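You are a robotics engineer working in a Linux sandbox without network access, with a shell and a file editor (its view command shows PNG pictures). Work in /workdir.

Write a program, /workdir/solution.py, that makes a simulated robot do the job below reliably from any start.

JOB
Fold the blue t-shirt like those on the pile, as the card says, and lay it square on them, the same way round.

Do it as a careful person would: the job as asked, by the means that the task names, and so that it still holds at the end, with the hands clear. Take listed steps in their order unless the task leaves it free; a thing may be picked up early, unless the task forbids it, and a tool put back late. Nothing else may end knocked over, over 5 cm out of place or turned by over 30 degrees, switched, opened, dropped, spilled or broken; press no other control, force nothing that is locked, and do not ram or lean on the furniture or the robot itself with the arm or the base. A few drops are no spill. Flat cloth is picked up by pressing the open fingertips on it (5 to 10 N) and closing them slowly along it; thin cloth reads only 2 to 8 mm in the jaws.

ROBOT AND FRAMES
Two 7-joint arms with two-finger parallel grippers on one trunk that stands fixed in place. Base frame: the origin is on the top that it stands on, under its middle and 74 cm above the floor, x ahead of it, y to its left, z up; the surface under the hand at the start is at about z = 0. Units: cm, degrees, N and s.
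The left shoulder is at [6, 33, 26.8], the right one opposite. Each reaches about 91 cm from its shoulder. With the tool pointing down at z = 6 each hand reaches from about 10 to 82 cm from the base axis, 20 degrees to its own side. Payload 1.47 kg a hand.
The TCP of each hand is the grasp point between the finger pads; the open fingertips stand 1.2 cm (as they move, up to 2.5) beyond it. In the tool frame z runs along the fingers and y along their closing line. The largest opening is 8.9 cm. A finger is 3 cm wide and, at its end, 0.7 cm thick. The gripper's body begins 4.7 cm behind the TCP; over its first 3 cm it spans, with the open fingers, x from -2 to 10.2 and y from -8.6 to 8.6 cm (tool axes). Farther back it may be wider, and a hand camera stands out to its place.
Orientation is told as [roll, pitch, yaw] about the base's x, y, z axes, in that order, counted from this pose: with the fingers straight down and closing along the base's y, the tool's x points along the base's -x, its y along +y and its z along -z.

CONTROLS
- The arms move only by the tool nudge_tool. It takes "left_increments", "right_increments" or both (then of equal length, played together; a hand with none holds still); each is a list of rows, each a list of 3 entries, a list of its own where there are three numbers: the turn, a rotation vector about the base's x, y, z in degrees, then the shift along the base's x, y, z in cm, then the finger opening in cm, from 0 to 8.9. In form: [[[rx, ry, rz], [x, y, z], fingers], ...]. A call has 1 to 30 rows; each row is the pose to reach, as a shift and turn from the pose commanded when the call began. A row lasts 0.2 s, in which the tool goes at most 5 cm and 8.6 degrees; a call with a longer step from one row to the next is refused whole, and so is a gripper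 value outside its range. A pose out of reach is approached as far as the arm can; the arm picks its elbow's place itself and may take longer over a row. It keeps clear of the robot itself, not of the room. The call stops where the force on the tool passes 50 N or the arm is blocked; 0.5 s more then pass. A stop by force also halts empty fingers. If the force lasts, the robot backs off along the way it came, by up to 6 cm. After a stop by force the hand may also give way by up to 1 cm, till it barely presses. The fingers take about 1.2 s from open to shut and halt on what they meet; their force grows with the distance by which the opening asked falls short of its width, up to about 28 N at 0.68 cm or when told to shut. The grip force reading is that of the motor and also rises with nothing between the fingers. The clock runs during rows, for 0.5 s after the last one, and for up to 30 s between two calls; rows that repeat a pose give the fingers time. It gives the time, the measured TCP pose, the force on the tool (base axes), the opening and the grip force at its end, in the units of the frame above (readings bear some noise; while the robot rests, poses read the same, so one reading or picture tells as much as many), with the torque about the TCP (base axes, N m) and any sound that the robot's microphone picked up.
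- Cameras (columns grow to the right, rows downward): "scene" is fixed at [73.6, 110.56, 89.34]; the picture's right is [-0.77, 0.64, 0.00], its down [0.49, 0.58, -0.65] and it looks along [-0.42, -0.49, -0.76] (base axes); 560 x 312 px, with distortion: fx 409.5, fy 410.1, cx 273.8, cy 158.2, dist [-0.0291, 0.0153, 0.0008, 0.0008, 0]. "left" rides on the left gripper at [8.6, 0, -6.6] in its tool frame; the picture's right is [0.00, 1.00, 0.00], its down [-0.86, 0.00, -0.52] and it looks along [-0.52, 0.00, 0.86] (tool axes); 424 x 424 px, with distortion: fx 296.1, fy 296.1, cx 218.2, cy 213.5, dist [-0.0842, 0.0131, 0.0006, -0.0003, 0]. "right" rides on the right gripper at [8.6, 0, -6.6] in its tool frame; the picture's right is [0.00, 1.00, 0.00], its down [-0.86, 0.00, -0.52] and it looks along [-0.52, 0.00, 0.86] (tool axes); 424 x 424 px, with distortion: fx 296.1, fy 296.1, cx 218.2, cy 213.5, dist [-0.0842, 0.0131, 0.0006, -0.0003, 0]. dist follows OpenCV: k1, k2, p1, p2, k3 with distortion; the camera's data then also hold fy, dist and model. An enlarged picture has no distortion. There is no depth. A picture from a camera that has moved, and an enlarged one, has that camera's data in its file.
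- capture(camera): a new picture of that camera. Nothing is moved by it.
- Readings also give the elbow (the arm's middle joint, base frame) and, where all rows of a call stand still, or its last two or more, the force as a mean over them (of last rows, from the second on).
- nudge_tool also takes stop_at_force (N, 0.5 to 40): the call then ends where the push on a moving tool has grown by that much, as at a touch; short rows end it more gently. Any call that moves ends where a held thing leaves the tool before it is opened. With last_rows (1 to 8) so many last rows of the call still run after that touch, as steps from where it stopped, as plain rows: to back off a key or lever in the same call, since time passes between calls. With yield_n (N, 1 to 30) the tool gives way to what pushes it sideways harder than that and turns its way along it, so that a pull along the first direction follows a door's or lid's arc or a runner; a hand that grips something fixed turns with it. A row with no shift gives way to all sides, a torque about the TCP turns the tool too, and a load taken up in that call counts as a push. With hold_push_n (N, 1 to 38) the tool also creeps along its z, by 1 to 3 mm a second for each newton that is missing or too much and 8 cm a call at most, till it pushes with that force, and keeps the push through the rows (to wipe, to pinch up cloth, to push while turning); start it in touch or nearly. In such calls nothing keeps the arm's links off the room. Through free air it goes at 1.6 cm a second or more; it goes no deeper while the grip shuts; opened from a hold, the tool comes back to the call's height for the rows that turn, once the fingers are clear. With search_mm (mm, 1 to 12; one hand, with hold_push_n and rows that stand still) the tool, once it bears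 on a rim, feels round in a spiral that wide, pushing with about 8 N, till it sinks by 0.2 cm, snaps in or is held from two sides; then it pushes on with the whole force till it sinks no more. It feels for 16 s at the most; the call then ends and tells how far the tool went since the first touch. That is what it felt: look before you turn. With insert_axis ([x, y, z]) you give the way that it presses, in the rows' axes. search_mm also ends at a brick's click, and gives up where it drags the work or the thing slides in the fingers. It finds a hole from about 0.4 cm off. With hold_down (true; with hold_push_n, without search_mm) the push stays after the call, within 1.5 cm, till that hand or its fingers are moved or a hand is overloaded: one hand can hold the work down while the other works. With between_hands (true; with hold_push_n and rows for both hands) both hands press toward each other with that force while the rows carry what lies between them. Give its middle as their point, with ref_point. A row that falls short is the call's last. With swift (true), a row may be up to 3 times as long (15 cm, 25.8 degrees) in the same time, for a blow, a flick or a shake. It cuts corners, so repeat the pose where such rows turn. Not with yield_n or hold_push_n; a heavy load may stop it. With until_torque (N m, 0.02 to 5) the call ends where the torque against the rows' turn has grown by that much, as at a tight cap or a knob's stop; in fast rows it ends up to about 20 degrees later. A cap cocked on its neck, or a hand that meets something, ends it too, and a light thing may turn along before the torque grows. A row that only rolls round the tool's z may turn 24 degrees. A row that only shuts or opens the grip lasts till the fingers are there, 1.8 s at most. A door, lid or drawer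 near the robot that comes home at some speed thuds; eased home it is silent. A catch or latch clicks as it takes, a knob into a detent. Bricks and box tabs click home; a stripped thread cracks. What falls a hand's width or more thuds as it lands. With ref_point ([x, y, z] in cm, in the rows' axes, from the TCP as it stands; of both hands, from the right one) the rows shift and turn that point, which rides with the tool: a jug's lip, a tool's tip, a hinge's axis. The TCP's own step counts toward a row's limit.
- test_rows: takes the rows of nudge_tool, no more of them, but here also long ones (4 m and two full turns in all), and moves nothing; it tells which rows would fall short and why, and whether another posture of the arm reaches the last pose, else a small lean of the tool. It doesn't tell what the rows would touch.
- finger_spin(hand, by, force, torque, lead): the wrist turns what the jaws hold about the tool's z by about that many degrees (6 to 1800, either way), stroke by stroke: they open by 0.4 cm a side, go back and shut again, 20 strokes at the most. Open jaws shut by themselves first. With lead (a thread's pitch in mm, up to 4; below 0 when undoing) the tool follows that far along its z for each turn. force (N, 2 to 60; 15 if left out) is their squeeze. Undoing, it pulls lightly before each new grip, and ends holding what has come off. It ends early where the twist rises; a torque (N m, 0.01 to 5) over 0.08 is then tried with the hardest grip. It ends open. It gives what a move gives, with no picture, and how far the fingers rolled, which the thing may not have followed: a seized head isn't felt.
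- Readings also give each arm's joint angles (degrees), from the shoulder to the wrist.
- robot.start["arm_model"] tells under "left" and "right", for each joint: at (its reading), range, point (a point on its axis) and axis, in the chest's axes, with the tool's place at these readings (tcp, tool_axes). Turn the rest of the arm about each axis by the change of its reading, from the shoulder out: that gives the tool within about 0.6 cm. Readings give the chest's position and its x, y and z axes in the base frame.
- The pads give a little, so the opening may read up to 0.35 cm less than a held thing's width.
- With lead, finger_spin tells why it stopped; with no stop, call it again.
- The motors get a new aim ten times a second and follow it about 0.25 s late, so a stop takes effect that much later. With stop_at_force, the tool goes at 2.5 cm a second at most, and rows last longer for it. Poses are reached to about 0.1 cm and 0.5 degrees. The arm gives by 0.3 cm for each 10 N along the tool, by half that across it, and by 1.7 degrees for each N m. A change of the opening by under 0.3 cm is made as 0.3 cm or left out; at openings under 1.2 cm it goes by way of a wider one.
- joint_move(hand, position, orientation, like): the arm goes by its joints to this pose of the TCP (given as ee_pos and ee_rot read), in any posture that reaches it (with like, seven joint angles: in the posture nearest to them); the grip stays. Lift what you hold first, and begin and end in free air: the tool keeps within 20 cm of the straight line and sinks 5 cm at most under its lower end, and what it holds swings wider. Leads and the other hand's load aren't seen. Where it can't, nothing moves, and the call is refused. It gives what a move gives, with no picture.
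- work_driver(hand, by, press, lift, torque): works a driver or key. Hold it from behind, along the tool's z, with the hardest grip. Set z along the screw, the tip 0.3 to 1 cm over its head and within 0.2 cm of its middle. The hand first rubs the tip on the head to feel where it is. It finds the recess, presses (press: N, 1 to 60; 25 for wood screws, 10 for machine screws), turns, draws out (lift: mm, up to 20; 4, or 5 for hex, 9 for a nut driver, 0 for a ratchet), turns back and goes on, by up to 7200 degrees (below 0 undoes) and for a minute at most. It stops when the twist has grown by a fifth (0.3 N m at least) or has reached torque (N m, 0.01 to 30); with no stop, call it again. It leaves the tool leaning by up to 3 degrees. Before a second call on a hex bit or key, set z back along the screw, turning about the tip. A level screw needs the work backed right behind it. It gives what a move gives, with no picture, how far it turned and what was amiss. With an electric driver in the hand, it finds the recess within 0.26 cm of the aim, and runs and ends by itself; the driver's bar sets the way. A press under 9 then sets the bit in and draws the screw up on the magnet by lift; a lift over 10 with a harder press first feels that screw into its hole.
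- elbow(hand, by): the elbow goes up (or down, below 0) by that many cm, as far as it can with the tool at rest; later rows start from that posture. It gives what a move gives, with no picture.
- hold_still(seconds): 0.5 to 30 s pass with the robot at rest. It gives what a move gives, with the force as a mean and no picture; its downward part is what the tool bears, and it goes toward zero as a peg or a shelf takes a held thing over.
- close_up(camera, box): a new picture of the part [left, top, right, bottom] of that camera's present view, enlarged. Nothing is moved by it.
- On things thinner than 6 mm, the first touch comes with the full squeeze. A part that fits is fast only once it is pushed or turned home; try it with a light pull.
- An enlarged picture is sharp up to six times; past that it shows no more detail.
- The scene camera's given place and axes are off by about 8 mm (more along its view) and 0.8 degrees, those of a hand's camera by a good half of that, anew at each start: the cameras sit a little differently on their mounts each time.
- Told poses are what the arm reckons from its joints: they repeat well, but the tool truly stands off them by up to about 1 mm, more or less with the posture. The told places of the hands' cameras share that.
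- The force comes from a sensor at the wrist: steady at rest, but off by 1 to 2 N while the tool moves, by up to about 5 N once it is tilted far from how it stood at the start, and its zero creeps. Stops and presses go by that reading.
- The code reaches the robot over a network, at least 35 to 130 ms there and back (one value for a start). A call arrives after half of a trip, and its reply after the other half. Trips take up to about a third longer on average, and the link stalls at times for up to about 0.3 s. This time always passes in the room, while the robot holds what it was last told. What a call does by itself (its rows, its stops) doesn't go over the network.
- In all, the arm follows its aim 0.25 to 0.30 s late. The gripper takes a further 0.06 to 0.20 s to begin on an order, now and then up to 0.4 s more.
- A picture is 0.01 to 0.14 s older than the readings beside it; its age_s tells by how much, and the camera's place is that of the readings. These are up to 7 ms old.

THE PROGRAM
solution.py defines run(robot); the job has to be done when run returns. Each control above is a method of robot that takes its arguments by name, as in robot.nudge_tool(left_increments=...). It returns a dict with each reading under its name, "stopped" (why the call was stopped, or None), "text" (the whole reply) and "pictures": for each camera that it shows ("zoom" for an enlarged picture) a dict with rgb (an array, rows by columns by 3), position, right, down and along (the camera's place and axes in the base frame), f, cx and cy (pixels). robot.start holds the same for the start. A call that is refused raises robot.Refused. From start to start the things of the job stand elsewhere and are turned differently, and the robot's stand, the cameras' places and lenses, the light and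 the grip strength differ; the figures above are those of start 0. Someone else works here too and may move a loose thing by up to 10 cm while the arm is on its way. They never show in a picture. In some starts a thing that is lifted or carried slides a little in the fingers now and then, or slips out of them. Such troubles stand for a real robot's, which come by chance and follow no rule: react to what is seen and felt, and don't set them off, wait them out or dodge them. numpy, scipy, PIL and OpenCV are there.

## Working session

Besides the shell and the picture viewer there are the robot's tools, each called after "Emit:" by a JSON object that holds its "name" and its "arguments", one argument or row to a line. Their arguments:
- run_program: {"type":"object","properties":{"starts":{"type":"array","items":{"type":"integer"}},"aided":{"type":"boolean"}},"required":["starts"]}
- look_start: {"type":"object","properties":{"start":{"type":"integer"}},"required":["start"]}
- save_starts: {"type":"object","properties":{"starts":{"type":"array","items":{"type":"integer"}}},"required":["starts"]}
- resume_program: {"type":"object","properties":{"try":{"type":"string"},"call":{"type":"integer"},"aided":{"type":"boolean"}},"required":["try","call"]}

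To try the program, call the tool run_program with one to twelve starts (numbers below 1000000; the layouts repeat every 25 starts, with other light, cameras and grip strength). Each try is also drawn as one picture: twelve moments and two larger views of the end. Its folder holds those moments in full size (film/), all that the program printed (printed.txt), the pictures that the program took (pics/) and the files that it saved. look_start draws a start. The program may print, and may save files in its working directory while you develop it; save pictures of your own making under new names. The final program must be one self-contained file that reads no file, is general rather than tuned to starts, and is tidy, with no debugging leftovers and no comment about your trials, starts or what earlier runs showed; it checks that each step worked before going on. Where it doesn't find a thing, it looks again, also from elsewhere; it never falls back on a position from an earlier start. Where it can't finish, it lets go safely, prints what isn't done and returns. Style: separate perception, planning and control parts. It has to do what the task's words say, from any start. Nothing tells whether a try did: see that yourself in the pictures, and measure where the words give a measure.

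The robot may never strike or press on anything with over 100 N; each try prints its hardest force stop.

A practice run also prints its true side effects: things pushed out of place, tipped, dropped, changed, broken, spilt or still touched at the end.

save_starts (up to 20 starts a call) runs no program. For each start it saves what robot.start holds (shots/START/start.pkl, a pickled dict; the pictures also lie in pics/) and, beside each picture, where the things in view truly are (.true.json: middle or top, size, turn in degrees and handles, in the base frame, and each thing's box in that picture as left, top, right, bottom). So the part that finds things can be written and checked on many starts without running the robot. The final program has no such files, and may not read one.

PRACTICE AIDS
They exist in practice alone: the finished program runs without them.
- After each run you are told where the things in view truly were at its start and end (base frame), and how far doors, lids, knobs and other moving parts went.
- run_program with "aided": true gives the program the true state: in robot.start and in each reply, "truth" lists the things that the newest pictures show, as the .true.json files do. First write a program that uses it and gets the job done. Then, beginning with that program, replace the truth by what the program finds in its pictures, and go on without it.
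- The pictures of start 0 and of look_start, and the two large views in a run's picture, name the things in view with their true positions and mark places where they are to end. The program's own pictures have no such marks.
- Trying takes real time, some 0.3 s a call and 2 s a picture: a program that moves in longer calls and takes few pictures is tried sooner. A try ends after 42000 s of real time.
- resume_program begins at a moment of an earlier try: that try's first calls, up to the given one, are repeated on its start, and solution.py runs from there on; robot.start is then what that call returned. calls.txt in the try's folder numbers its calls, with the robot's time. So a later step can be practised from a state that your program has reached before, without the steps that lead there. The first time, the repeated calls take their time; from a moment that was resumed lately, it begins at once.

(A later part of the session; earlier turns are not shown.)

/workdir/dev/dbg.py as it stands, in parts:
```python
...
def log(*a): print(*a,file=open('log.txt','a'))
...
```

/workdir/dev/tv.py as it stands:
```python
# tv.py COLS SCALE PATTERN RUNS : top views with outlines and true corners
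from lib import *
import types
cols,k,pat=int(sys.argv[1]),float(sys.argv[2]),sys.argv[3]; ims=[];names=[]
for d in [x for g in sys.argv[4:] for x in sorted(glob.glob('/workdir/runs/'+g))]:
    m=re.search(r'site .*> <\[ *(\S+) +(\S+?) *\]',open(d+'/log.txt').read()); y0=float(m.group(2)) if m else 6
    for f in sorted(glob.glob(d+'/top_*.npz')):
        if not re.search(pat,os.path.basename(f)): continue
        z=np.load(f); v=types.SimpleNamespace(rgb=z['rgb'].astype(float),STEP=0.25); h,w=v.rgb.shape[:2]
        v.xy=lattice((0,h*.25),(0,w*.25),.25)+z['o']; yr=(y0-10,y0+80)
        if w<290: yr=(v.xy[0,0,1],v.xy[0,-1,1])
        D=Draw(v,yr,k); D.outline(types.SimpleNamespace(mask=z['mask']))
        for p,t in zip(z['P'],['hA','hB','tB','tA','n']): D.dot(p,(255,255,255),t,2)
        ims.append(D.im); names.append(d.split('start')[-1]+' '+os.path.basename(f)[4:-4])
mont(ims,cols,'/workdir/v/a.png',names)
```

View /workdir/v/a.png

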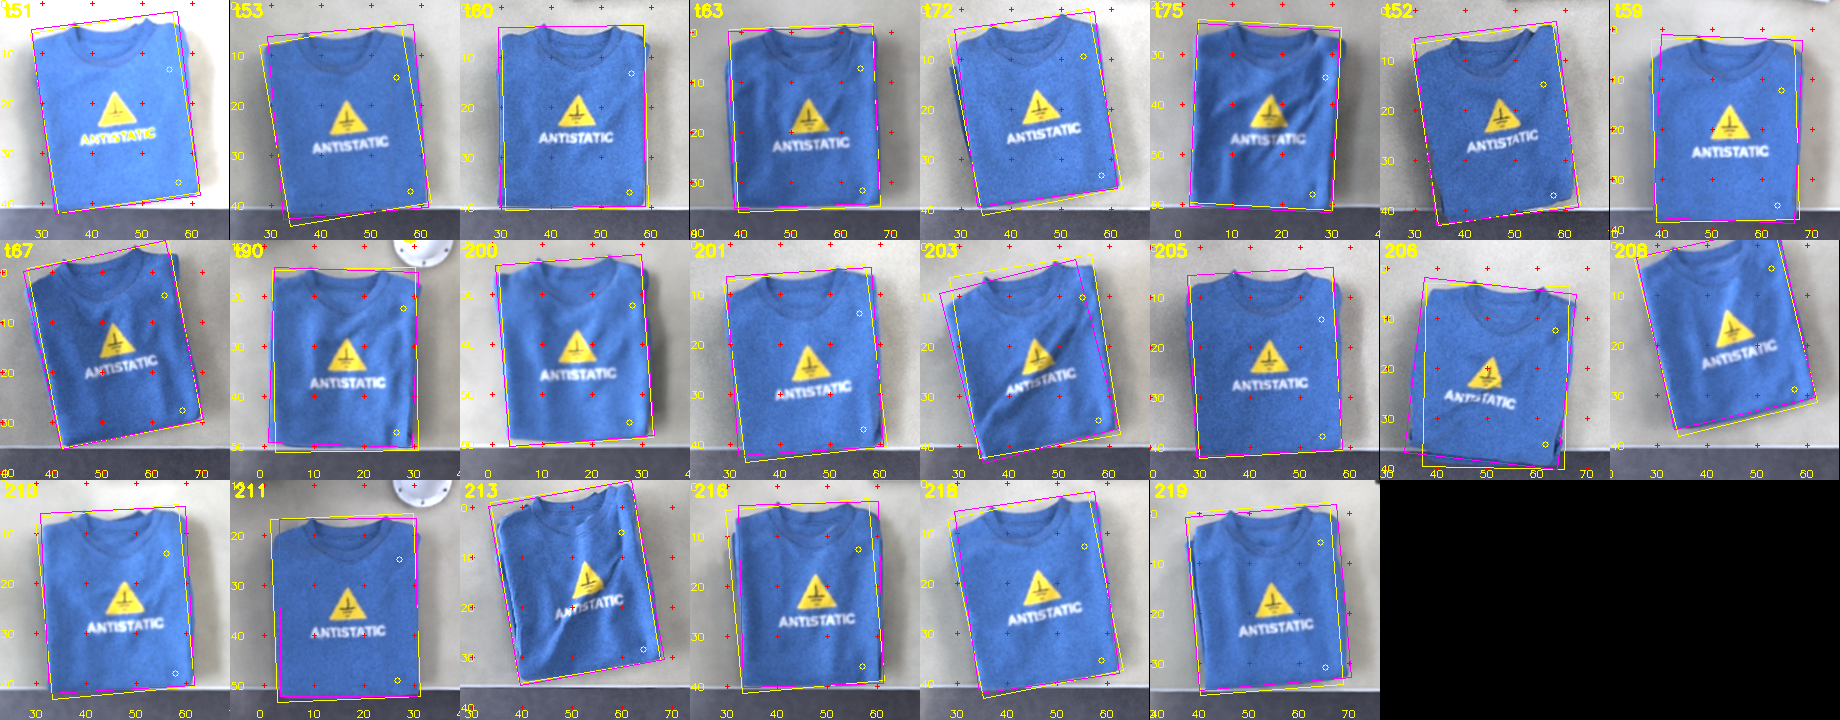

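```bash
cd /workdir; for d in runs/03[45]_*; do grep -A3 '>> check_stack' $d/log.txt | grep -o "top [0-9.]*" | sed "s|^|$d |"; done; ls runs/036_start213/film runs/036_start213/pics | tail -32; sed -n '/>> stack/,/>> check_stack/p' runs/036_start213/log.txt | cut -c1-230;  sed -n '/>> stack/,/>> check_stack/p' runs/036_start203/log.txt | cut -c1-230; sed -n '/>> stack/,/>> check_stack/p' runs/036_start206/log.txt | cut -c1-230
```

```text
runs/034_start51 top 7.4
runs/034_start53 top 8.6
runs/034_start60 top 7.5
runs/034_start63 top 8.3
runs/034_start72 top 7.4
runs/034_start75 top 8.3
runs/035_start52 top 8.9
runs/035_start59 top 8.1
runs/035_start67 top 7.9
runs/035_start90 top 8.5
117_left.json
117_left.png
133_left.json
133_left.png
143_right.json
143_right.png
154_left.json
154_left.png
155_scene.json
155_scene.png
161_scene.json
161_scene.png
165_left.json
165_left.png
176_left.json
176_left.png
179_left.json
179_left.png
181_left.json
181_left.png
189_left.json
189_left.png
191_left.json
191_left.png
204_left.json
204_left.png
206_left.json
206_left.png
211_left.json
211_left.png
214_scene.json
214_scene.png
>> stack (<[19.3 14.8] 7.1 [36.3 29.1]>)
>> pinch (l:Aim([ 9.9 25.8  0.8] y7) r:Aim([33.2 29.2  0.8] y7) l:0.7 r:0.5)
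#155 nudge real 7 t=416.2 | l [ 9.9 25.8  3. ] F[-0.1 -0.3 -0.2] o4.48 q[28, -14, 17, 165, 25, 30, -13] | r [33.1 29.2  3. ] F[0.2 0.1 0.7] o4.48 q[15, 26, 25, 114, -16, 51, 88] 
#156 nudge real 37 t=418.3 | l [10.  25.8  0.4] F[-0.7  0.   3.2] o4.48 q[29, -7, 17, 165, 28, 22, -15] stopped in row 8 (left hand): the force on the tool changed by as much as was asked; the commanded pose now li
#157 nudge real 44 t=420.4 | r [33.2 29.4  0.5] F[-0.1 -0.6  3.3] o4.51 q[16, 29, 24, 114, -18, 48, 89] stopped in row 8 (right hand): the force on the tool changed by as much as was asked; the commanded pose now l
#158 nudge real 83 t=423.1 | l [10.3 25.8  0.6] F[ 0.4 -1.1 10.8] o0.59 q[29, -8, 17, 165, 28, 22, -16] | r [33.2 29.4  0.7] F[-0.4 -0.3  9.7] o0.73 q[16, 29, 24, 114, -18, 47, 89] 
#159 nudge real 44 t=424.5 | l [ 9.8 25.8  0.4] F[0.2 1.1 2.6] o4.51 q[29, -7, 18, 165, 27, 23, -14] 
#160 nudge real 30 t=425.5 | l [ 9.9 24.9  2.9] F[ 0.   0.3 -0.4] o4.48 q[29, -14, 18, 165, 25, 29, -11] 
#161 nudge real 52 t=427.5 | l [10.1 24.8  0.7] F[ 0.4 -0.2  2.6] o4.51 q[30, -8, 19, 165, 27, 23, -13] stopped in row 7 (left hand): the force on the tool changed by as much as was asked; the commanded pose now li
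#162 nudge real 70 t=429.9 | l [10.2 24.8  0.8] F[0.2 0.2 7.6] o0.81 q[30, -8, 18, 165, 28, 23, -14] 
#163 nudge real 143 t=435.5 | l [ 5.1 59.8  5.8] F[0.  0.1 0.4] o0.81 q[5, 5, -17, 135, 9, 45, -56] | r [28.4 64.1  6. ] F[0. 0. 1.] o0.59 q[35, 66, 18, 54, -29, 30, 98] 
#164 nudge real 34 t=437.3 | l [ 5.  61.3 18.1] F[0.  0.3 0.1] o2.49 q[4, -4, -17, 125, 4, 65, -52] | r [28.1 65.7 18.2] F[-0.1  0.4  0.5] o2.52 q[35, 57, 19, 53, -26, 33, 96] 
>> check_stack (<[19.3 14.8] 7.1 [36.3 29.1]> )
>> stack (<[23.5  8.6] 1.6 [35.  27.8]>)
>> pinch (l:Aim([13.2 19.8  0.8] y2) r:Aim([38.  20.9  0.8] y2) l:0.7 r:0.5)
#355 nudge real 8 t=1016.1 | l [13.2 19.8  3.1] F[0.1 0.1 0.5] o4.53 q[47, -6, 8, 158, 18, 27, -4] | r [38.2 20.8  3.1] F[-0.1  0.6 -0.4] o4.53 q[-3, 14, 34, 132, -15, 44, 85] 
#356 nudge real 18 t=1018.1 | l [13.3 19.8  0.6] F[ 0.4 -0.4  2.5] o4.53 q[47, 0, 9, 158, 21, 22, -6] stopped in row 7 (left hand): the force on the tool changed by as much as was asked; the commanded pose now li
#357 nudge real 26 t=1020.2 | r [38.1 21.   0.4] F[0.4 0.2 2.7] o4.53 q[-1, 19, 32, 131, -18, 41, 88] stopped in row 8 (right hand): the force on the tool changed by as much as was asked; the commanded pose now l
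#358 nudge real 33 t=1022.2 | l [13.5 19.7  0.7] F[ 0.8 -0.8  6.7] o0.72 q[47, -1, 9, 158, 21, 21, -6] | r [38.  21.1  0.6] F[-0.6  0.4 10.5] o0.81 q[-1, 18, 32, 132, -18, 40, 88] 
#359 nudge real 75 t=1027.8 | l [10.2 54.6  5.8] F[ 0.1 -0.   1.2] o0.69 q[22, 4, -23, 137, 11, 44, -47] | r [34.7 57.7  5.8] F[ 0.3 -1.3  0.7] o0.72 q[26, 62, 27, 54, -31, 52, 92] 
#360 nudge real 20 t=1030.2 | l [10.1 55.9 18.2] F[-0.1  0.4  0.3] o2.49 q[21, -6, -22, 126, 3, 64, -41] | r [34.5 59.4 18. ] F[ 1.5 -0.4 -0.1] o2.52 q[25, 53, 31, 54, -32, 54, 92] 
>> check_stack (<[23.5  8.6] 1.6 [35.  27.8]> )
>> stack (<[19.5 15.7] -3.4 [35.1 30.7]>)
>> pinch (l:Aim([10.5 29.4  0.8] y-3) r:Aim([35.3 28.2  0.8] y-3) l:0.7 r:0.5)
#203 nudge real 8 t=568.3 | l [10.4 29.5  3. ] F[ 0.4 -0.1  0. ] o4.48 q[40, -11, -3, 163, 13, 30, -22] | r [35.2 28.3  3. ] F[ 0.4 -0.4 -0.3] o4.45 q[14, 24, 23, 115, -13, 50, 94] 
#204 nudge real 23 t=570.5 | l [10.7 29.4  0.3] F[-0.2  0.1  2.7] o4.48 q[42, -4, -3, 162, 19, 24, -27] stopped in row 8 (left hand): the force on the tool changed by as much as was asked; the commanded pose now li
#205 nudge real 25 t=572.5 | r [35.2 28.2  0.9] F[ 0.5 -0.1  2.7] o4.48 q[15, 27, 22, 116, -14, 47, 94] stopped in row 7 (right hand): the force on the tool changed by as much as was asked; the commanded pose now l
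#206 nudge real 99 t=578.3 | l [10.9 29.3  0.5] F[ 0.3 -1.3  9.1] o0.65 q[41, -5, -3, 162, 19, 24, -27] | r [35.3 28.3  0.9] F[ 0.8 -0.   4.9] o0.43 q[15, 27, 22, 116, -15, 46, 94] 
#207 nudge real 21 t=579.7 | l [10.4 29.4  0.3] F[0.8 0.5 1.8] o4.52 q[41, -4, -3, 162, 18, 25, -26] | r [35.2 28.1  1. ] F[ 0.8  0.2 -0.1] o4.48 q[15, 27, 22, 116, -14, 47, 94] 
#208 nudge real 11 t=580.8 | l [10.5 28.4  3. ] F[0.2 0.1 0. ] o4.52 q[41, -11, -1, 162, 13, 31, -20] | r [34.6 27.5  3.1] F[ 0.6 -0.3 -0.3] o4.48 q[14, 22, 23, 118, -12, 48, 94] 
#209 nudge real 25 t=582.9 | l [10.7 28.4  0.3] F[0.4 0.5 1.5] o4.97 q[42, -5, -2, 162, 19, 24, -25] stopped in row 8 (left hand): the force on the tool changed by as much as was asked; the commanded pose now li
#210 nudge real 25 t=585.0 | r [34.7 27.5  0.9] F[ 0.4 -0.7  2.3] o4.52 q[15, 25, 22, 118, -14, 46, 95] stopped in row 7 (right hand): the force on the tool changed by as much as was asked; the commanded pose now l
#211 nudge real 34 t=587.2 | l [11.  28.4  0.6] F[ 0.1 -0.8  9.2] o0.79 q[42, -5, -2, 162, 19, 24, -25] | r [34.6 27.6  0.9] F[ 1.  -0.4  4.8] o0.32 q[15, 25, 22, 118, -14, 46, 95] 
#212 nudge real 22 t=588.6 | r [34.6 27.4  0.9] F[0.6 0.1 0. ] o4.52 q[15, 25, 22, 118, -14, 46, 95] 
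#213 nudge real 16 t=589.6 | r [33.9 26.7  3.1] F[ 0.8 -0.2 -0.6] o4.52 q[15, 21, 23, 119, -11, 48, 93] 
#214 nudge real 30 t=591.6 | r [33.9 26.7  0.9] F[0.4 0.4 2.7] o4.55 q[16, 24, 22, 120, -13, 45, 95] stopped in row 7 (right hand): the force on the tool changed by as much as was asked; the commanded pose now l
#215 nudge real 46 t=594.2 | r [33.9 26.9  1. ] F[ 0.8 -0.   7.1] o0.59 q[16, 24, 22, 120, -13, 45, 95] 
#216 nudge real 94 t=599.9 | l [12.4 63.7  5.9] F[ 0.2 -0.5 -0.2] o0.76 q[16, 19, -24, 118, 15, 51, -65] | r [35.3 61.7  5.9] F[-0.5 -0.9  2.5] o0.4 q[30, 63, 17, 54, -23, 37, 98] 
#217 nudge real 21 t=602.3 | l [12.5 65.1 18.1] F[ 0.2 -0.1 -0.3] o2.45 q[17, 11, -27, 106, 10, 70, -62] | r [35.4 63.3 17.7] F[0.2 0.1 0.3] o2.52 q[30, 55, 18, 53, -20, 39, 98] 
>> check_stack (<[19.5 15.7] -3.4 [35.1 30.7]> )
```

View /workdir/runs/036_start213/film.png

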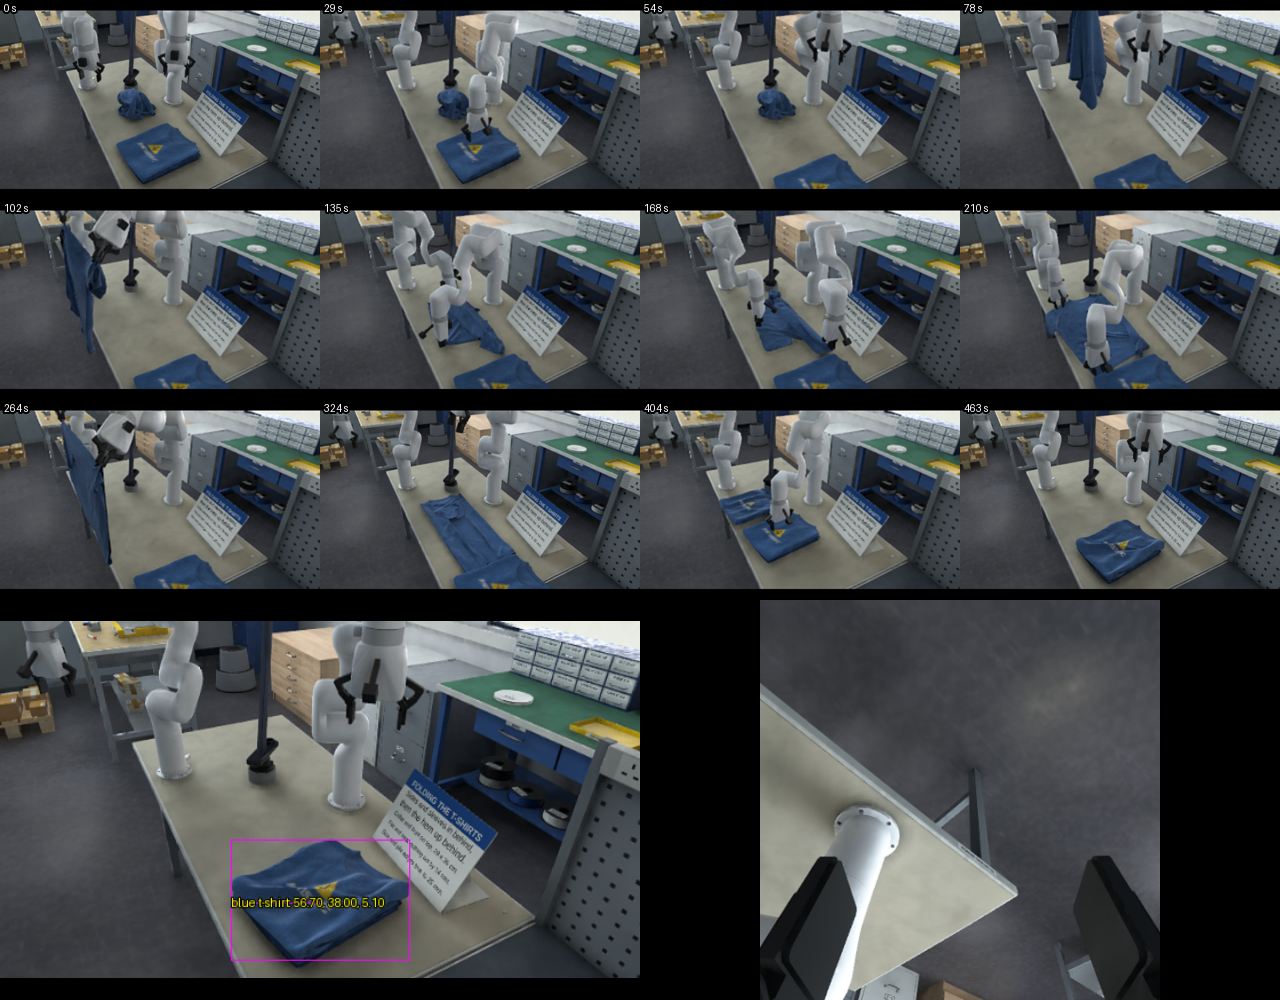

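```bash
cd /workdir/dev; PYTHONPATH=.:$PYTHONPATH python ov.py '034_*' '035_*' '032_*' 2>&1 | grep -v bare | cut -c1-200; cd ..; grep -n -A14 'def towing' runs/032_start30/solution.py
```

```text
start51 placed [0.  0.4] -1.4 size [37.2 29.4]
   pts before [ -9.2  -4.9  -8.8   9.6  -3.4   4.7  -6.3   5.4 -17.3   1.4]
   moved      [-0.3  0.1  0.2  1.4 -0.3  0.9 -0.6  0.1  0.9  0.7]
   stack -y [14.1 14.2 14.6] +y [16.  15.1 14.2] +x [17.9 18.  18.5] -x [16.8 17.4 16.  16.6 16. ]
start53 placed [-0.4  0.8] -4.2 size [36.8 29.2]
   pts before [ -8.8  -2.6  -8.9   6.3  -1.6   8.7  -7.5   4.2 -17.1   0.1]
   moved      [-1.1  0.9 -0.3  1.8 -0.5  1.4 -0.9  0.9 -0.2  2.3]
   stack -y [13.8 13.5 13.8] +y [16.  15.5 13.8] +x [17.  17.6 18. ] -x [17.8 18.  17.  17.2 16.4]
start60 placed [-0.  -0.6] -0.4 size [36. 29.]
   pts before [ -9.9  -6.9  -9.3   3.   -1.3  13.4  -8.9  -8.2 -17.2   1.1]
   moved      [-0.1 -1.7 -0.6 -0.4 -0.1 -1.  -0.3 -1.6  0.2 -0.1]
   stack -y [14.8 14.8 15.5] +y [15.  14.  13.4] +x [17.5 17.8 18. ] -x [16.5 17.6 16.2 17.5 16.2]
start63 placed [-0.2 -0.2] -0.1 size [35.5 29.1]
   pts before [-11.8  -6.8 -11.2   4.6  -4.2   1.3  -5.    3.5 -16.3   1.4]
   moved      [ 0.1 -1.2 -0.8 -0.5 -0.3  0.  -0.3 -0.3 -0.1  0.2]
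   stack -y [14.8 15.2 14.8] +y [14.6 14.8 14.2] +x [17.2 17.5 17.5] -x [15.9 17.2 16.  17.4 16.5]
start72 placed [-0.6  0.4] -3.9 size [35.7 28.2]
   pts before [-10.8  -7.3  -9.9   7.1  -2.9   7.6  -6.5  -9.3 -16.4   0.3]
   moved      [-0.8 -0.4 -0.4  1.5 -0.4  0.2 -0.9 -0.5 -0.4  1.6]
   stack -y [13.4 14.8 14.5] +y [15.5 14.4 13.6] +x [16.8 17.2 17.8] -x [16.2 17.  16.2 17.1 16. ]
start75 placed [ 0.5 -0.1] 0.7 size [36.5 28.5]
   pts before [ -9.7  -4.3  -8.1   5.7  -7.6   3.2  -5.3   4.2 -16.8  -0.4]
   moved      [ 0.3 -0.6 -0.7  1.5 -0.4  0.5 -0.2 -0.3  0.7  1.3]
   stack -y [14.8 14.5 13.8] +y [15.  14.2 13.8] +x [18.5 18.5 18.2] -x [15.5 17.4 15.8 17.4 16.2]
start52 placed [-0.3  0.6] -1.8 size [37.4 28.6]
   pts before [ -7.6  -5.5  -9.    8.5  -4.9   7.7  -6.    2.8 -17.    1. ]
   moved      [-0.9  0.2 -0.3  1.7 -0.3  1.2 -1.3  0.4  0.2  1.1]
   stack -y [14.  13.2 12.5] +y [15.  15.  13.5] +x [18.  18.  16.8] -x [15.8 16.9 16.5 17.  18. ]
start59 placed [-0.1  0.5] -3.0 size [36.7 28.2]
   pts before [-10.7  -6.3  -9.7   2.9  -0.2   4.6  -7.3   3.1 -17.1   1.5]
   moved      [ 0.  -0.9 -0.5  1.4 -0.2  0.5 -0.5 -0.2  0.2  1. ]
   stack -y [14.6 14.8 14.1] +y [15.2 15.  13.8] +x [18.  18.2 18.2] -x [16.  17.2 16.8 17.2 16.9]
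start67 placed [ 0.1 -0.1] 1.2 size [36.5 29.1]
   pts before [ -8.8  -6.2  -8.3   2.9  -5.9   8.7  -8.   -9.4 -17.3   0.1]
   moved      [-0.1 -1.6 -0.5  0.7 -0.2  0.9  0.3 -1.8  0.   0.6]
   stack -y [15.2 15.  13.9] +y [15.5 14.5 14.5] +x [18.  18.2 18. ] -x [15.5 17.9 16.5 18.  15.8]
start90 placed [-0.7 -0.3] -3.1 size [35.  28.8]
   pts before [-12.1  -6.3 -10.4   7.8  -1.4   9.9  -6.9   0.1 -16.4  -0.4]
   moved      [-0.6 -0.  -0.6  0.6 -0.4  0.  -0.4 -0.1 -0.4  1.1]
   stack -y [14.2 15.  15.2] +y [15.1 14.2 12.8] +x [16.8 17.2 17.5] -x [16.5 17.9 16.2 17.8 16.2]
start29 placed [ 1.1 -1.3] 3.8 size [36.2 28.4]
   pts before [-11.3  -6.   -9.8   5.2  -4.4   7.6  -7.3   4.1 -17.7   1.1]
   moved      [ 1.1 -1.9 -0.1 -0.7 -0.  -0.5  0.2 -1.5  1.2 -0.7]
   stack -y [15.6 15.5 14.5] +y [13.9 13.8 14. ] +x [18.6 19.  18.5] -x [15.9 16.6 16.2 16.9 15.2]
start30 placed [ 0.9 -1.3] 4.7 size [36.2 27.5]
   pts before [-10.3  -4.6  -9.4   3.4  -1.4   8.6  -6.4   5.1 -16.9   0.7]
   moved      [ 0.9 -2.6  0.2 -1.  -0.  -0.7  0.1 -1.6  0.9 -1.8]
   stack -y [16.  15.2 13.8] +y [13.5 13.  13.8] +x [19.2 18.8 18. ] -x [15.  16.4 15.5 17.1 16.2]
start34 placed [ 0.4 -0.6] 3.2 size [35.6 28.8]
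   pts before [-10.9  -4.9 -10.2   7.7  -0.5   7.4  -5.2   4.4 -16.7   0.7]
   moved      [ 0.5 -2.  -0.1 -0.6 -0.2 -0.5 -0.4 -1.5  0.3 -1. ]
   stack -y [16.  15.  13.5] +y [13.9 14.  14.2] +x [18.8 18.  17.8] -x [15.1 16.9 15.8 17.5 16.2]
start37 placed [ 1.6 -1.4] 5.4 size [36.9 28.5]
   pts before [ -9.8  -6.   -9.5   4.6  -3.9   3.9  -5.3   4.2 -16.6   1.2]
   moved      [ 1.9 -4.2  0.9  0.7  0.9 -1.7  0.2 -2.3  1.1 -1.7]
   stack -y [15.1 15.8 14.5] +y [13.6 13.2 14. ] +x [20.6 19.6 19.2] -x [14.5 16.5 15.2 17.1 15.8]
start39 placed [ 1.  -0.5] 3.3 size [36.5 28.9]
   pts before [-11.1  -6.9 -10.4   3.4  -2.    4.3  -4.2   4.6 -16.8   0.8]
   moved      [ 1.6 -1.4  0.6 -0.5  0.3 -0.3  0.3 -0.8  1.4 -0.6]
   stack -y [14.5 15.  13.8] +y [14.2 14.5 14.4] +x [20.  19.  18.5] -x [14.8 16.8 15.4 17.  15.6]
start41 placed [ 0.7 -1. ] 0.8 size [35.3 30.1]
   pts before [-11.2  -8.  -10.5   7.5  -1.3   9.4  -7.   -6.  -16.5   1.2]
   moved      [ 0.9 -2.2  0.5 -1.   0.6 -1.4  0.8 -1.9  0.8 -1.4]
   stack -y [15.  15.2 15.2] +y [14.  13.8 13. ] +x [18.4 18.  18.2] -x [15.2 16.9 15.2 17.  15.8]
start42 placed [ 0.5 -0.4] 2.4 size [35.4 29.1]
   pts before [-12.7  -4.8 -10.6   7.8  -0.8  10.5  -5.2   3.4 -16.4   0.5]
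   moved      [ 1.1 -1.3 -0.1 -0.3 -0.  -0.1  0.2 -1.   0.6 -0.7]
   stack -y [15.5 15.2 13.8] +y [14.4 14.5 14.1] +x [18.2 18.  17.5] -x [14.5 16.8 15.2 17.1 15.8]
start45 placed [ 1.6 -1.3] 6.7 size [37.1 30.6]
   pts before [-11.1  -8.6 -10.5   5.1   0.5   8.   -6.1   3.7 -16.6   2.9]
   moved      [  5.4  -6.8  10.1 -11.7   0.7  -6.6   7.4  -9.3   1.4  -0.6]
   stack -y [13.2 17.8 15. ] +y [15.  14.2 15.2] +x [20.8 19.5 18.8] -x [14.2 16.5 15.5 16.8 15.8]
776:def towing(parcel, pile, spots):
777-    """The held side is raised so high that little of the shirt rubs on the pile, and is laid on the pile's far side."""
778-    def short_of_pile(back):
779-        return Placement(pile.outer([0, -back]), pile.angle)
780-
781-    places = ((parcel, 8), (parcel.toward(pile, 0.25), 17), (parcel.toward(pile, 0.55), 19),
782-              (short_of_pile(7.5), 18), (short_of_pile(3.5), 11), (short_of_pile(1.7), PILE_TOP + 2.2))
783-    return [two_handed(frame, spots, height, 8, 13) for frame, height in places]
784-
785-
786-# ------------------------------------------------------------------- control
787-
788-class Arms:
789-    """Both arms, moved by their fingertips in the working frame."""
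790-
```

```bash
cd /workdir; cat > /tmp/y.py <<'E'
import glob,re
for d in sorted(glob.glob('/workdir/runs/03[23456]_*')):
    L=open(d+'/log.txt').read(); 
    m=re.search(r'site (\S+)',L)
    if not m: continue
    for k in re.finditer('>> fold_across',L):
        pre=re.findall(r'\| l \[[^\]]*\] F\[[^\]]*\] o\S+ (q\[[^\]]*\])',L[:k.start()])[-1]
        post=re.findall(r'\| l (\[[^\]]*\]) F\[[^\]]*\] o\S+ (q\[[^\]]*\])',L[k.start():])
        r=re.findall(r'\| r (\[[^\]]*\]) F\[[^\]]*\] o\S+ (q\[[^\]]*\])',L[k.start():])
        if len(post)>1: print(d[14:],'lay',int(d.split('start')[1])%25,'edge %.0f'%float(m.group(1)),pre,*post[1],'R',*r[1])
E
python /tmp/y.py | sort -k3 -n; grep -c 'out of reach' runs/03[456]_*/log.txt | grep -v ':0'
```

```text
034_start75 lay 0 edge 62 q[42, -25, -19, 84, -9, 100, 19] [24.5 -7.9  0.4] q[52, 16, 12, 133, -7, 29, 72] R [48.9 -8.4  0.4] q[18, 23, 11, 123, -7, 33, 34]
036_start200 lay 0 edge 62 q[20, -22, -8, 83, 0, 100, 11] [25.2 -7.   0.5] q[34, 18, 29, 133, -17, 31, 78] R [50.2 -7.   0.4] q[20, 26, 10, 118, -8, 35, 35]
034_start51 lay 1 edge 42 q[11, 0, -1, 59, 16, 108, -27] [ 5.6 11.9  0.4] q[16, -15, 68, 163, 33, 25, 9] R [30.2 11.9  0.4] q[-26, -8, 71, 160, 19, 23, 71]
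036_start201 lay 1 edge 42 q[-7, 1, 17, 58, 16, 108, -28] [ 4.7 11.7  0.4] q[13, -21, 75, 163, 45, 29, 2] R [28.9 11.2  0.3] q[-25, -12, 74, 161, 31, 24, 64]
032_start27 lay 2 edge 42 q[12, 1, -4, 58, 16, 109, -29] [ 5.1 11.7  0.4] q[18, -15, 68, 163, 33, 26, 10] R [29.5 11.7  0.4] q[-26, -10, 73, 161, 26, 24, 68]
035_start52 lay 2 edge 41 q[26, 0, -18, 59, 17, 109, -30] [ 4.2 12.5  0.4] q[38, -12, 45, 167, 23, 23, 17] R [27.8 12.5  0.4] q[-29, -11, 80, 159, 28, 25, 68]
034_start53 lay 3 edge 42 q[12, 1, -3, 58, 17, 109, -28] [ 5.  11.8  0.4] q[20, -14, 65, 164, 33, 25, 10] R [29.2 12.2  0.4] q[-28, -9, 75, 160, 24, 24, 69]
036_start203 lay 3 edge 42 q[15, 0, -6, 59, 17, 109, -29] [ 4.4 11.9  0.4] q[24, -15, 63, 165, 33, 25, 11] R [28.2 13.2  0.3] q[-34, -8, 83, 158, 21, 23, 73]
036_start203 lay 3 edge 42 q[7, 0, 1, 60, 17, 108, -29] [ 5.2 12.1  0.3] q[12, -20, 75, 163, 43, 28, 3] R [29.3 12.   0.4] q[-28, -10, 75, 160, 26, 24, 67]
032_start29 lay 4 edge 37 q[-15, -6, 15, 65, 21, 111, -36] [-0.5 13.3  0.4] q[34, -22, 57, 168, 34, 35, 14] R [23.9 12.7  0.3] q[-29, -15, 87, 158, 35, 26, 70]
035_start54 lay 4 edge 38 q[13, -5, -8, 65, 16, 109, -33] [ 0.1 12.7  0.4] q[37, -20, 55, 168, 32, 32, 17] R [24.8 12.6  0.4] q[-27, -11, 83, 158, 27, 25, 74]
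032_start30 lay 5 edge 42 q[20, -4, -6, 65, 15, 106, -24] [7.7 8.1 0.4] q[20, 0, 61, 157, 1, 22, 36] R [31.6  8.5  0.4] q[-15, -15, 61, 165, 32, 25, 57]
036_start205 lay 5 edge 42 q[20, -4, -5, 65, 15, 106, -24] [7.9 7.2 0.5] q[22, 1, 58, 155, 4, 24, 31] R [31.1  7.1  0.4] q[-9, -18, 57, 168, 35, 26, 58]
034_start81 lay 6 edge 36 q[11, -6, -7, 66, 17, 110, -34] [-0.9 13.2  0.5] q[32, -23, 61, 168, 36, 37, 11] R [23.  12.1  0.4] q[-26, -21, 88, 157, 45, 30, 66]
036_start206 lay 6 edge 37 q[13, -5, -9, 65, 17, 109, -33] [-0.1 13.2  0.4] q[34, -21, 57, 168, 34, 34, 16] R [24.6 14.9  0.3] q[-51, -7, 105, 154, 17, 24, 80]
035_start57 lay 7 edge 41 q[19, 0, -10, 59, 17, 109, -29] [ 4.1 11.9  0.3] q[29, -13, 56, 166, 28, 24, 13] R [28.1 11.6  0.4] q[-27, -15, 79, 160, 35, 26, 64]
036_start208 lay 8 edge 42 q[8, 0, 1, 59, 16, 108, -28] [ 5.3 12.1  0.4] q[13, -19, 74, 163, 41, 28, 4] R [28.9 11.8  0.4] q[-31, -16, 81, 160, 38, 27, 60]
032_start34 lay 9 edge 37 q[33, -7, -25, 67, 13, 108, -31] [ 0.2 13.2  0.4] q[37, -18, 52, 168, 29, 32, 17] R [24.3 12.9  0.4] q[-29, -12, 86, 158, 29, 25, 74]
035_start59 lay 9 edge 37 q[27, -6, -20, 66, 14, 109, -31] [ 0.2 12.6  0.3] q[34, -20, 57, 168, 35, 32, 13] R [24.4 12.1  0.3] q[-25, -15, 84, 159, 36, 26, 69]
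034_start60 lay 10 edge 42 q[19, -4, -4, 65, 15, 106, -24] [7.  8.1 0.4] q[15, -3, 68, 158, 7, 22, 31] R [31.1  7.8  0.4] q[-10, -16, 57, 167, 34, 25, 59]
036_start210 lay 10 edge 42 q[19, -3, -4, 63, 15, 106, -24] [8.  8.2 0.4] q[17, 0, 63, 157, 0, 23, 36] R [31.4  7.   0.4] q[-8, -17, 54, 168, 33, 25, 57]
036_start210 lay 10 edge 42 q[19, -3, -5, 64, 15, 106, -24] [7.8 8.2 0.4] q[19, -1, 62, 157, 1, 22, 36] R [32.   7.7  0.4] q[-14, -17, 60, 167, 35, 25, 55]
036_start211 lay 11 edge 52 q[27, -32, -7, 85, -3, 113, 20] [17.8 -7.9  0.4] q[34, 17, 38, 137, -21, 30, 91] R [41.5 -7.3  0.5] q[16, 16, 18, 134, -10, 29, 41]
032_start37 lay 12 edge 37 q[14, -6, -9, 67, 16, 109, -33] [-0.3 12.9  0.4] q[34, -21, 58, 168, 34, 34, 14] R [23.3 12.6  0.4] q[-28, -16, 88, 157, 38, 27, 70]
035_start62 lay 12 edge 37 q[13, -6, -9, 66, 16, 110, -33] [ 0.1 13.2  0.4] q[30, -22, 61, 167, 37, 35, 12] R [24.5 12.4  0.4] q[-25, -13, 82, 159, 31, 26, 71]
034_start63 lay 13 edge 37 q[12, -6, -9, 66, 17, 109, -34] [-0.2 12.9  0.4] q[34, -20, 57, 168, 32, 34, 15] R [23.4 12.4  0.4] q[-27, -17, 87, 158, 39, 28, 69]
036_start213 lay 13 edge 38 q[17, -5, -12, 65, 16, 109, -33] [ 0.2 12.7  0.4] q[32, -20, 59, 167, 34, 34, 14] R [24.8 12.2  0.3] q[-27, -12, 83, 159, 30, 25, 72]
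032_start39 lay 14 edge 37 q[11, -6, -7, 67, 16, 109, -33] [-0.1 13.5  0.4] q[33, -21, 56, 168, 33, 34, 13] R [23.5 12.8  0.3] q[-30, -16, 89, 157, 38, 28, 70]
035_start64 lay 14 edge 37 q[9, -6, -6, 66, 17, 109, -33] [-0.3 12.8  0.4] q[32, -22, 61, 168, 37, 35, 12] R [23.4 12.   0.4] q[-25, -18, 86, 158, 39, 28, 69]
035_start90 lay 15 edge 52 q[28, -32, -7, 85, -3, 113, 19] [16.6 -7.3  0.4] q[33, 16, 40, 139, -21, 29, 89] R [40.7 -7.7  0.4] q[14, 14, 20, 137, -11, 28, 45]
032_start41 lay 16 edge 41 q[11, 0, -2, 60, 17, 108, -29] [ 4.  12.3  0.4] q[20, -19, 68, 165, 40, 28, 3] R [27.9 11.6  0.3] q[-28, -15, 80, 160, 36, 26, 65]
036_start216 lay 16 edge 42 q[-8, 0, 17, 59, 16, 108, -29] [ 4.6 11.8  0.4] q[3, -71, 88, 158, 81, 73, -20] R [28.1 11.4  0.4] q[-26, -15, 77, 161, 35, 26, 64]
036_start216 lay 16 edge 42 q[13, 0, -4, 58, 17, 109, -28] [ 4.4 12.6  0.4] q[22, -16, 63, 165, 35, 26, 8] R [27.8 11.5  0.4] q[-26, -15, 78, 160, 35, 26, 64]
032_start42 lay 17 edge 38 q[0, -6, 2, 66, 19, 109, -33] [ 0.9 12.9  0.4] q[34, -20, 56, 168, 34, 31, 14] R [25.6 12.5  0.4] q[-27, -9, 81, 158, 23, 24, 75]
035_start67 lay 17 edge 37 q[-15, -6, 14, 66, 20, 111, -36] [-0.5 13.2  0.5] q[34, -21, 56, 168, 32, 35, 14] R [24.8 13.7  0.3] q[-36, -8, 91, 157, 21, 24, 79]
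032_start43 lay 18 edge 42 q[-7, 1, 16, 58, 16, 109, -29] [ 4.8 11.7  0.4] q[17, -18, 71, 164, 40, 27, 5] R [29.2 11.6  0.4] q[-26, -12, 75, 161, 29, 24, 66]
036_start218 lay 18 edge 42 q[-7, 0, 17, 59, 16, 108, -28] [ 5.7 11.2  0.4] q[1, -47, 88, 158, 69, 51, -13] R [29.  10.8  0.5] q[-23, -14, 73, 161, 32, 26, 63]
036_start219 lay 19 edge 36 q[9, -7, -6, 67, 17, 109, -34] [-1.3 13.1  0.5] q[35, -22, 58, 168, 34, 37, 14] R [22.8 12.9  0.4] q[-29, -18, 90, 156, 40, 29, 69]
032_start45 lay 20 edge 41 q[14, 0, -5, 59, 17, 108, -29] [ 4.2 11.5  0.4] q[23, -15, 65, 165, 34, 25, 9] R [28.4 10.8  0.3] q[-25, -18, 78, 162, 40, 27, 61]
034_start72 lay 22 edge 41 q[6, 0, 1, 59, 17, 108, -29] [ 4.2 11.9  0.4] q[17, -20, 72, 164, 43, 28, 3] R [28.4 11.   0.4] q[-25, -16, 77, 161, 37, 26, 62]
035_start98 lay 23 edge 57 q[38, -32, -12, 89, -8, 103, 23] [19.4 -8.4  0.4] q[47, 16, 23, 135, -13, 29, 82] R [43.4 -8.9  0.4] q[18, 16, 14, 134, -8, 29, 38]
032_start49 lay 24 edge 37 q[14, -6, -9, 66, 16, 109, -33] [-0.3 12.2  0.4] q[38, -20, 55, 168, 33, 32, 17] R [23.9 12.1  0.4] q[-26, -17, 85, 158, 38, 28, 68]
runs/034_start60/log.txt:1
runs/036_start206/log.txt:23
runs/036_start210/log.txt:6
runs/036_start216/log.txt:9
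```

```bash
cd /workdir; python dev/tv.py 6 0.9 'pick_up|tail|drape' '036_start206' '036_start216' '036_start210' '036_start203'
```

```text
(no output)
```

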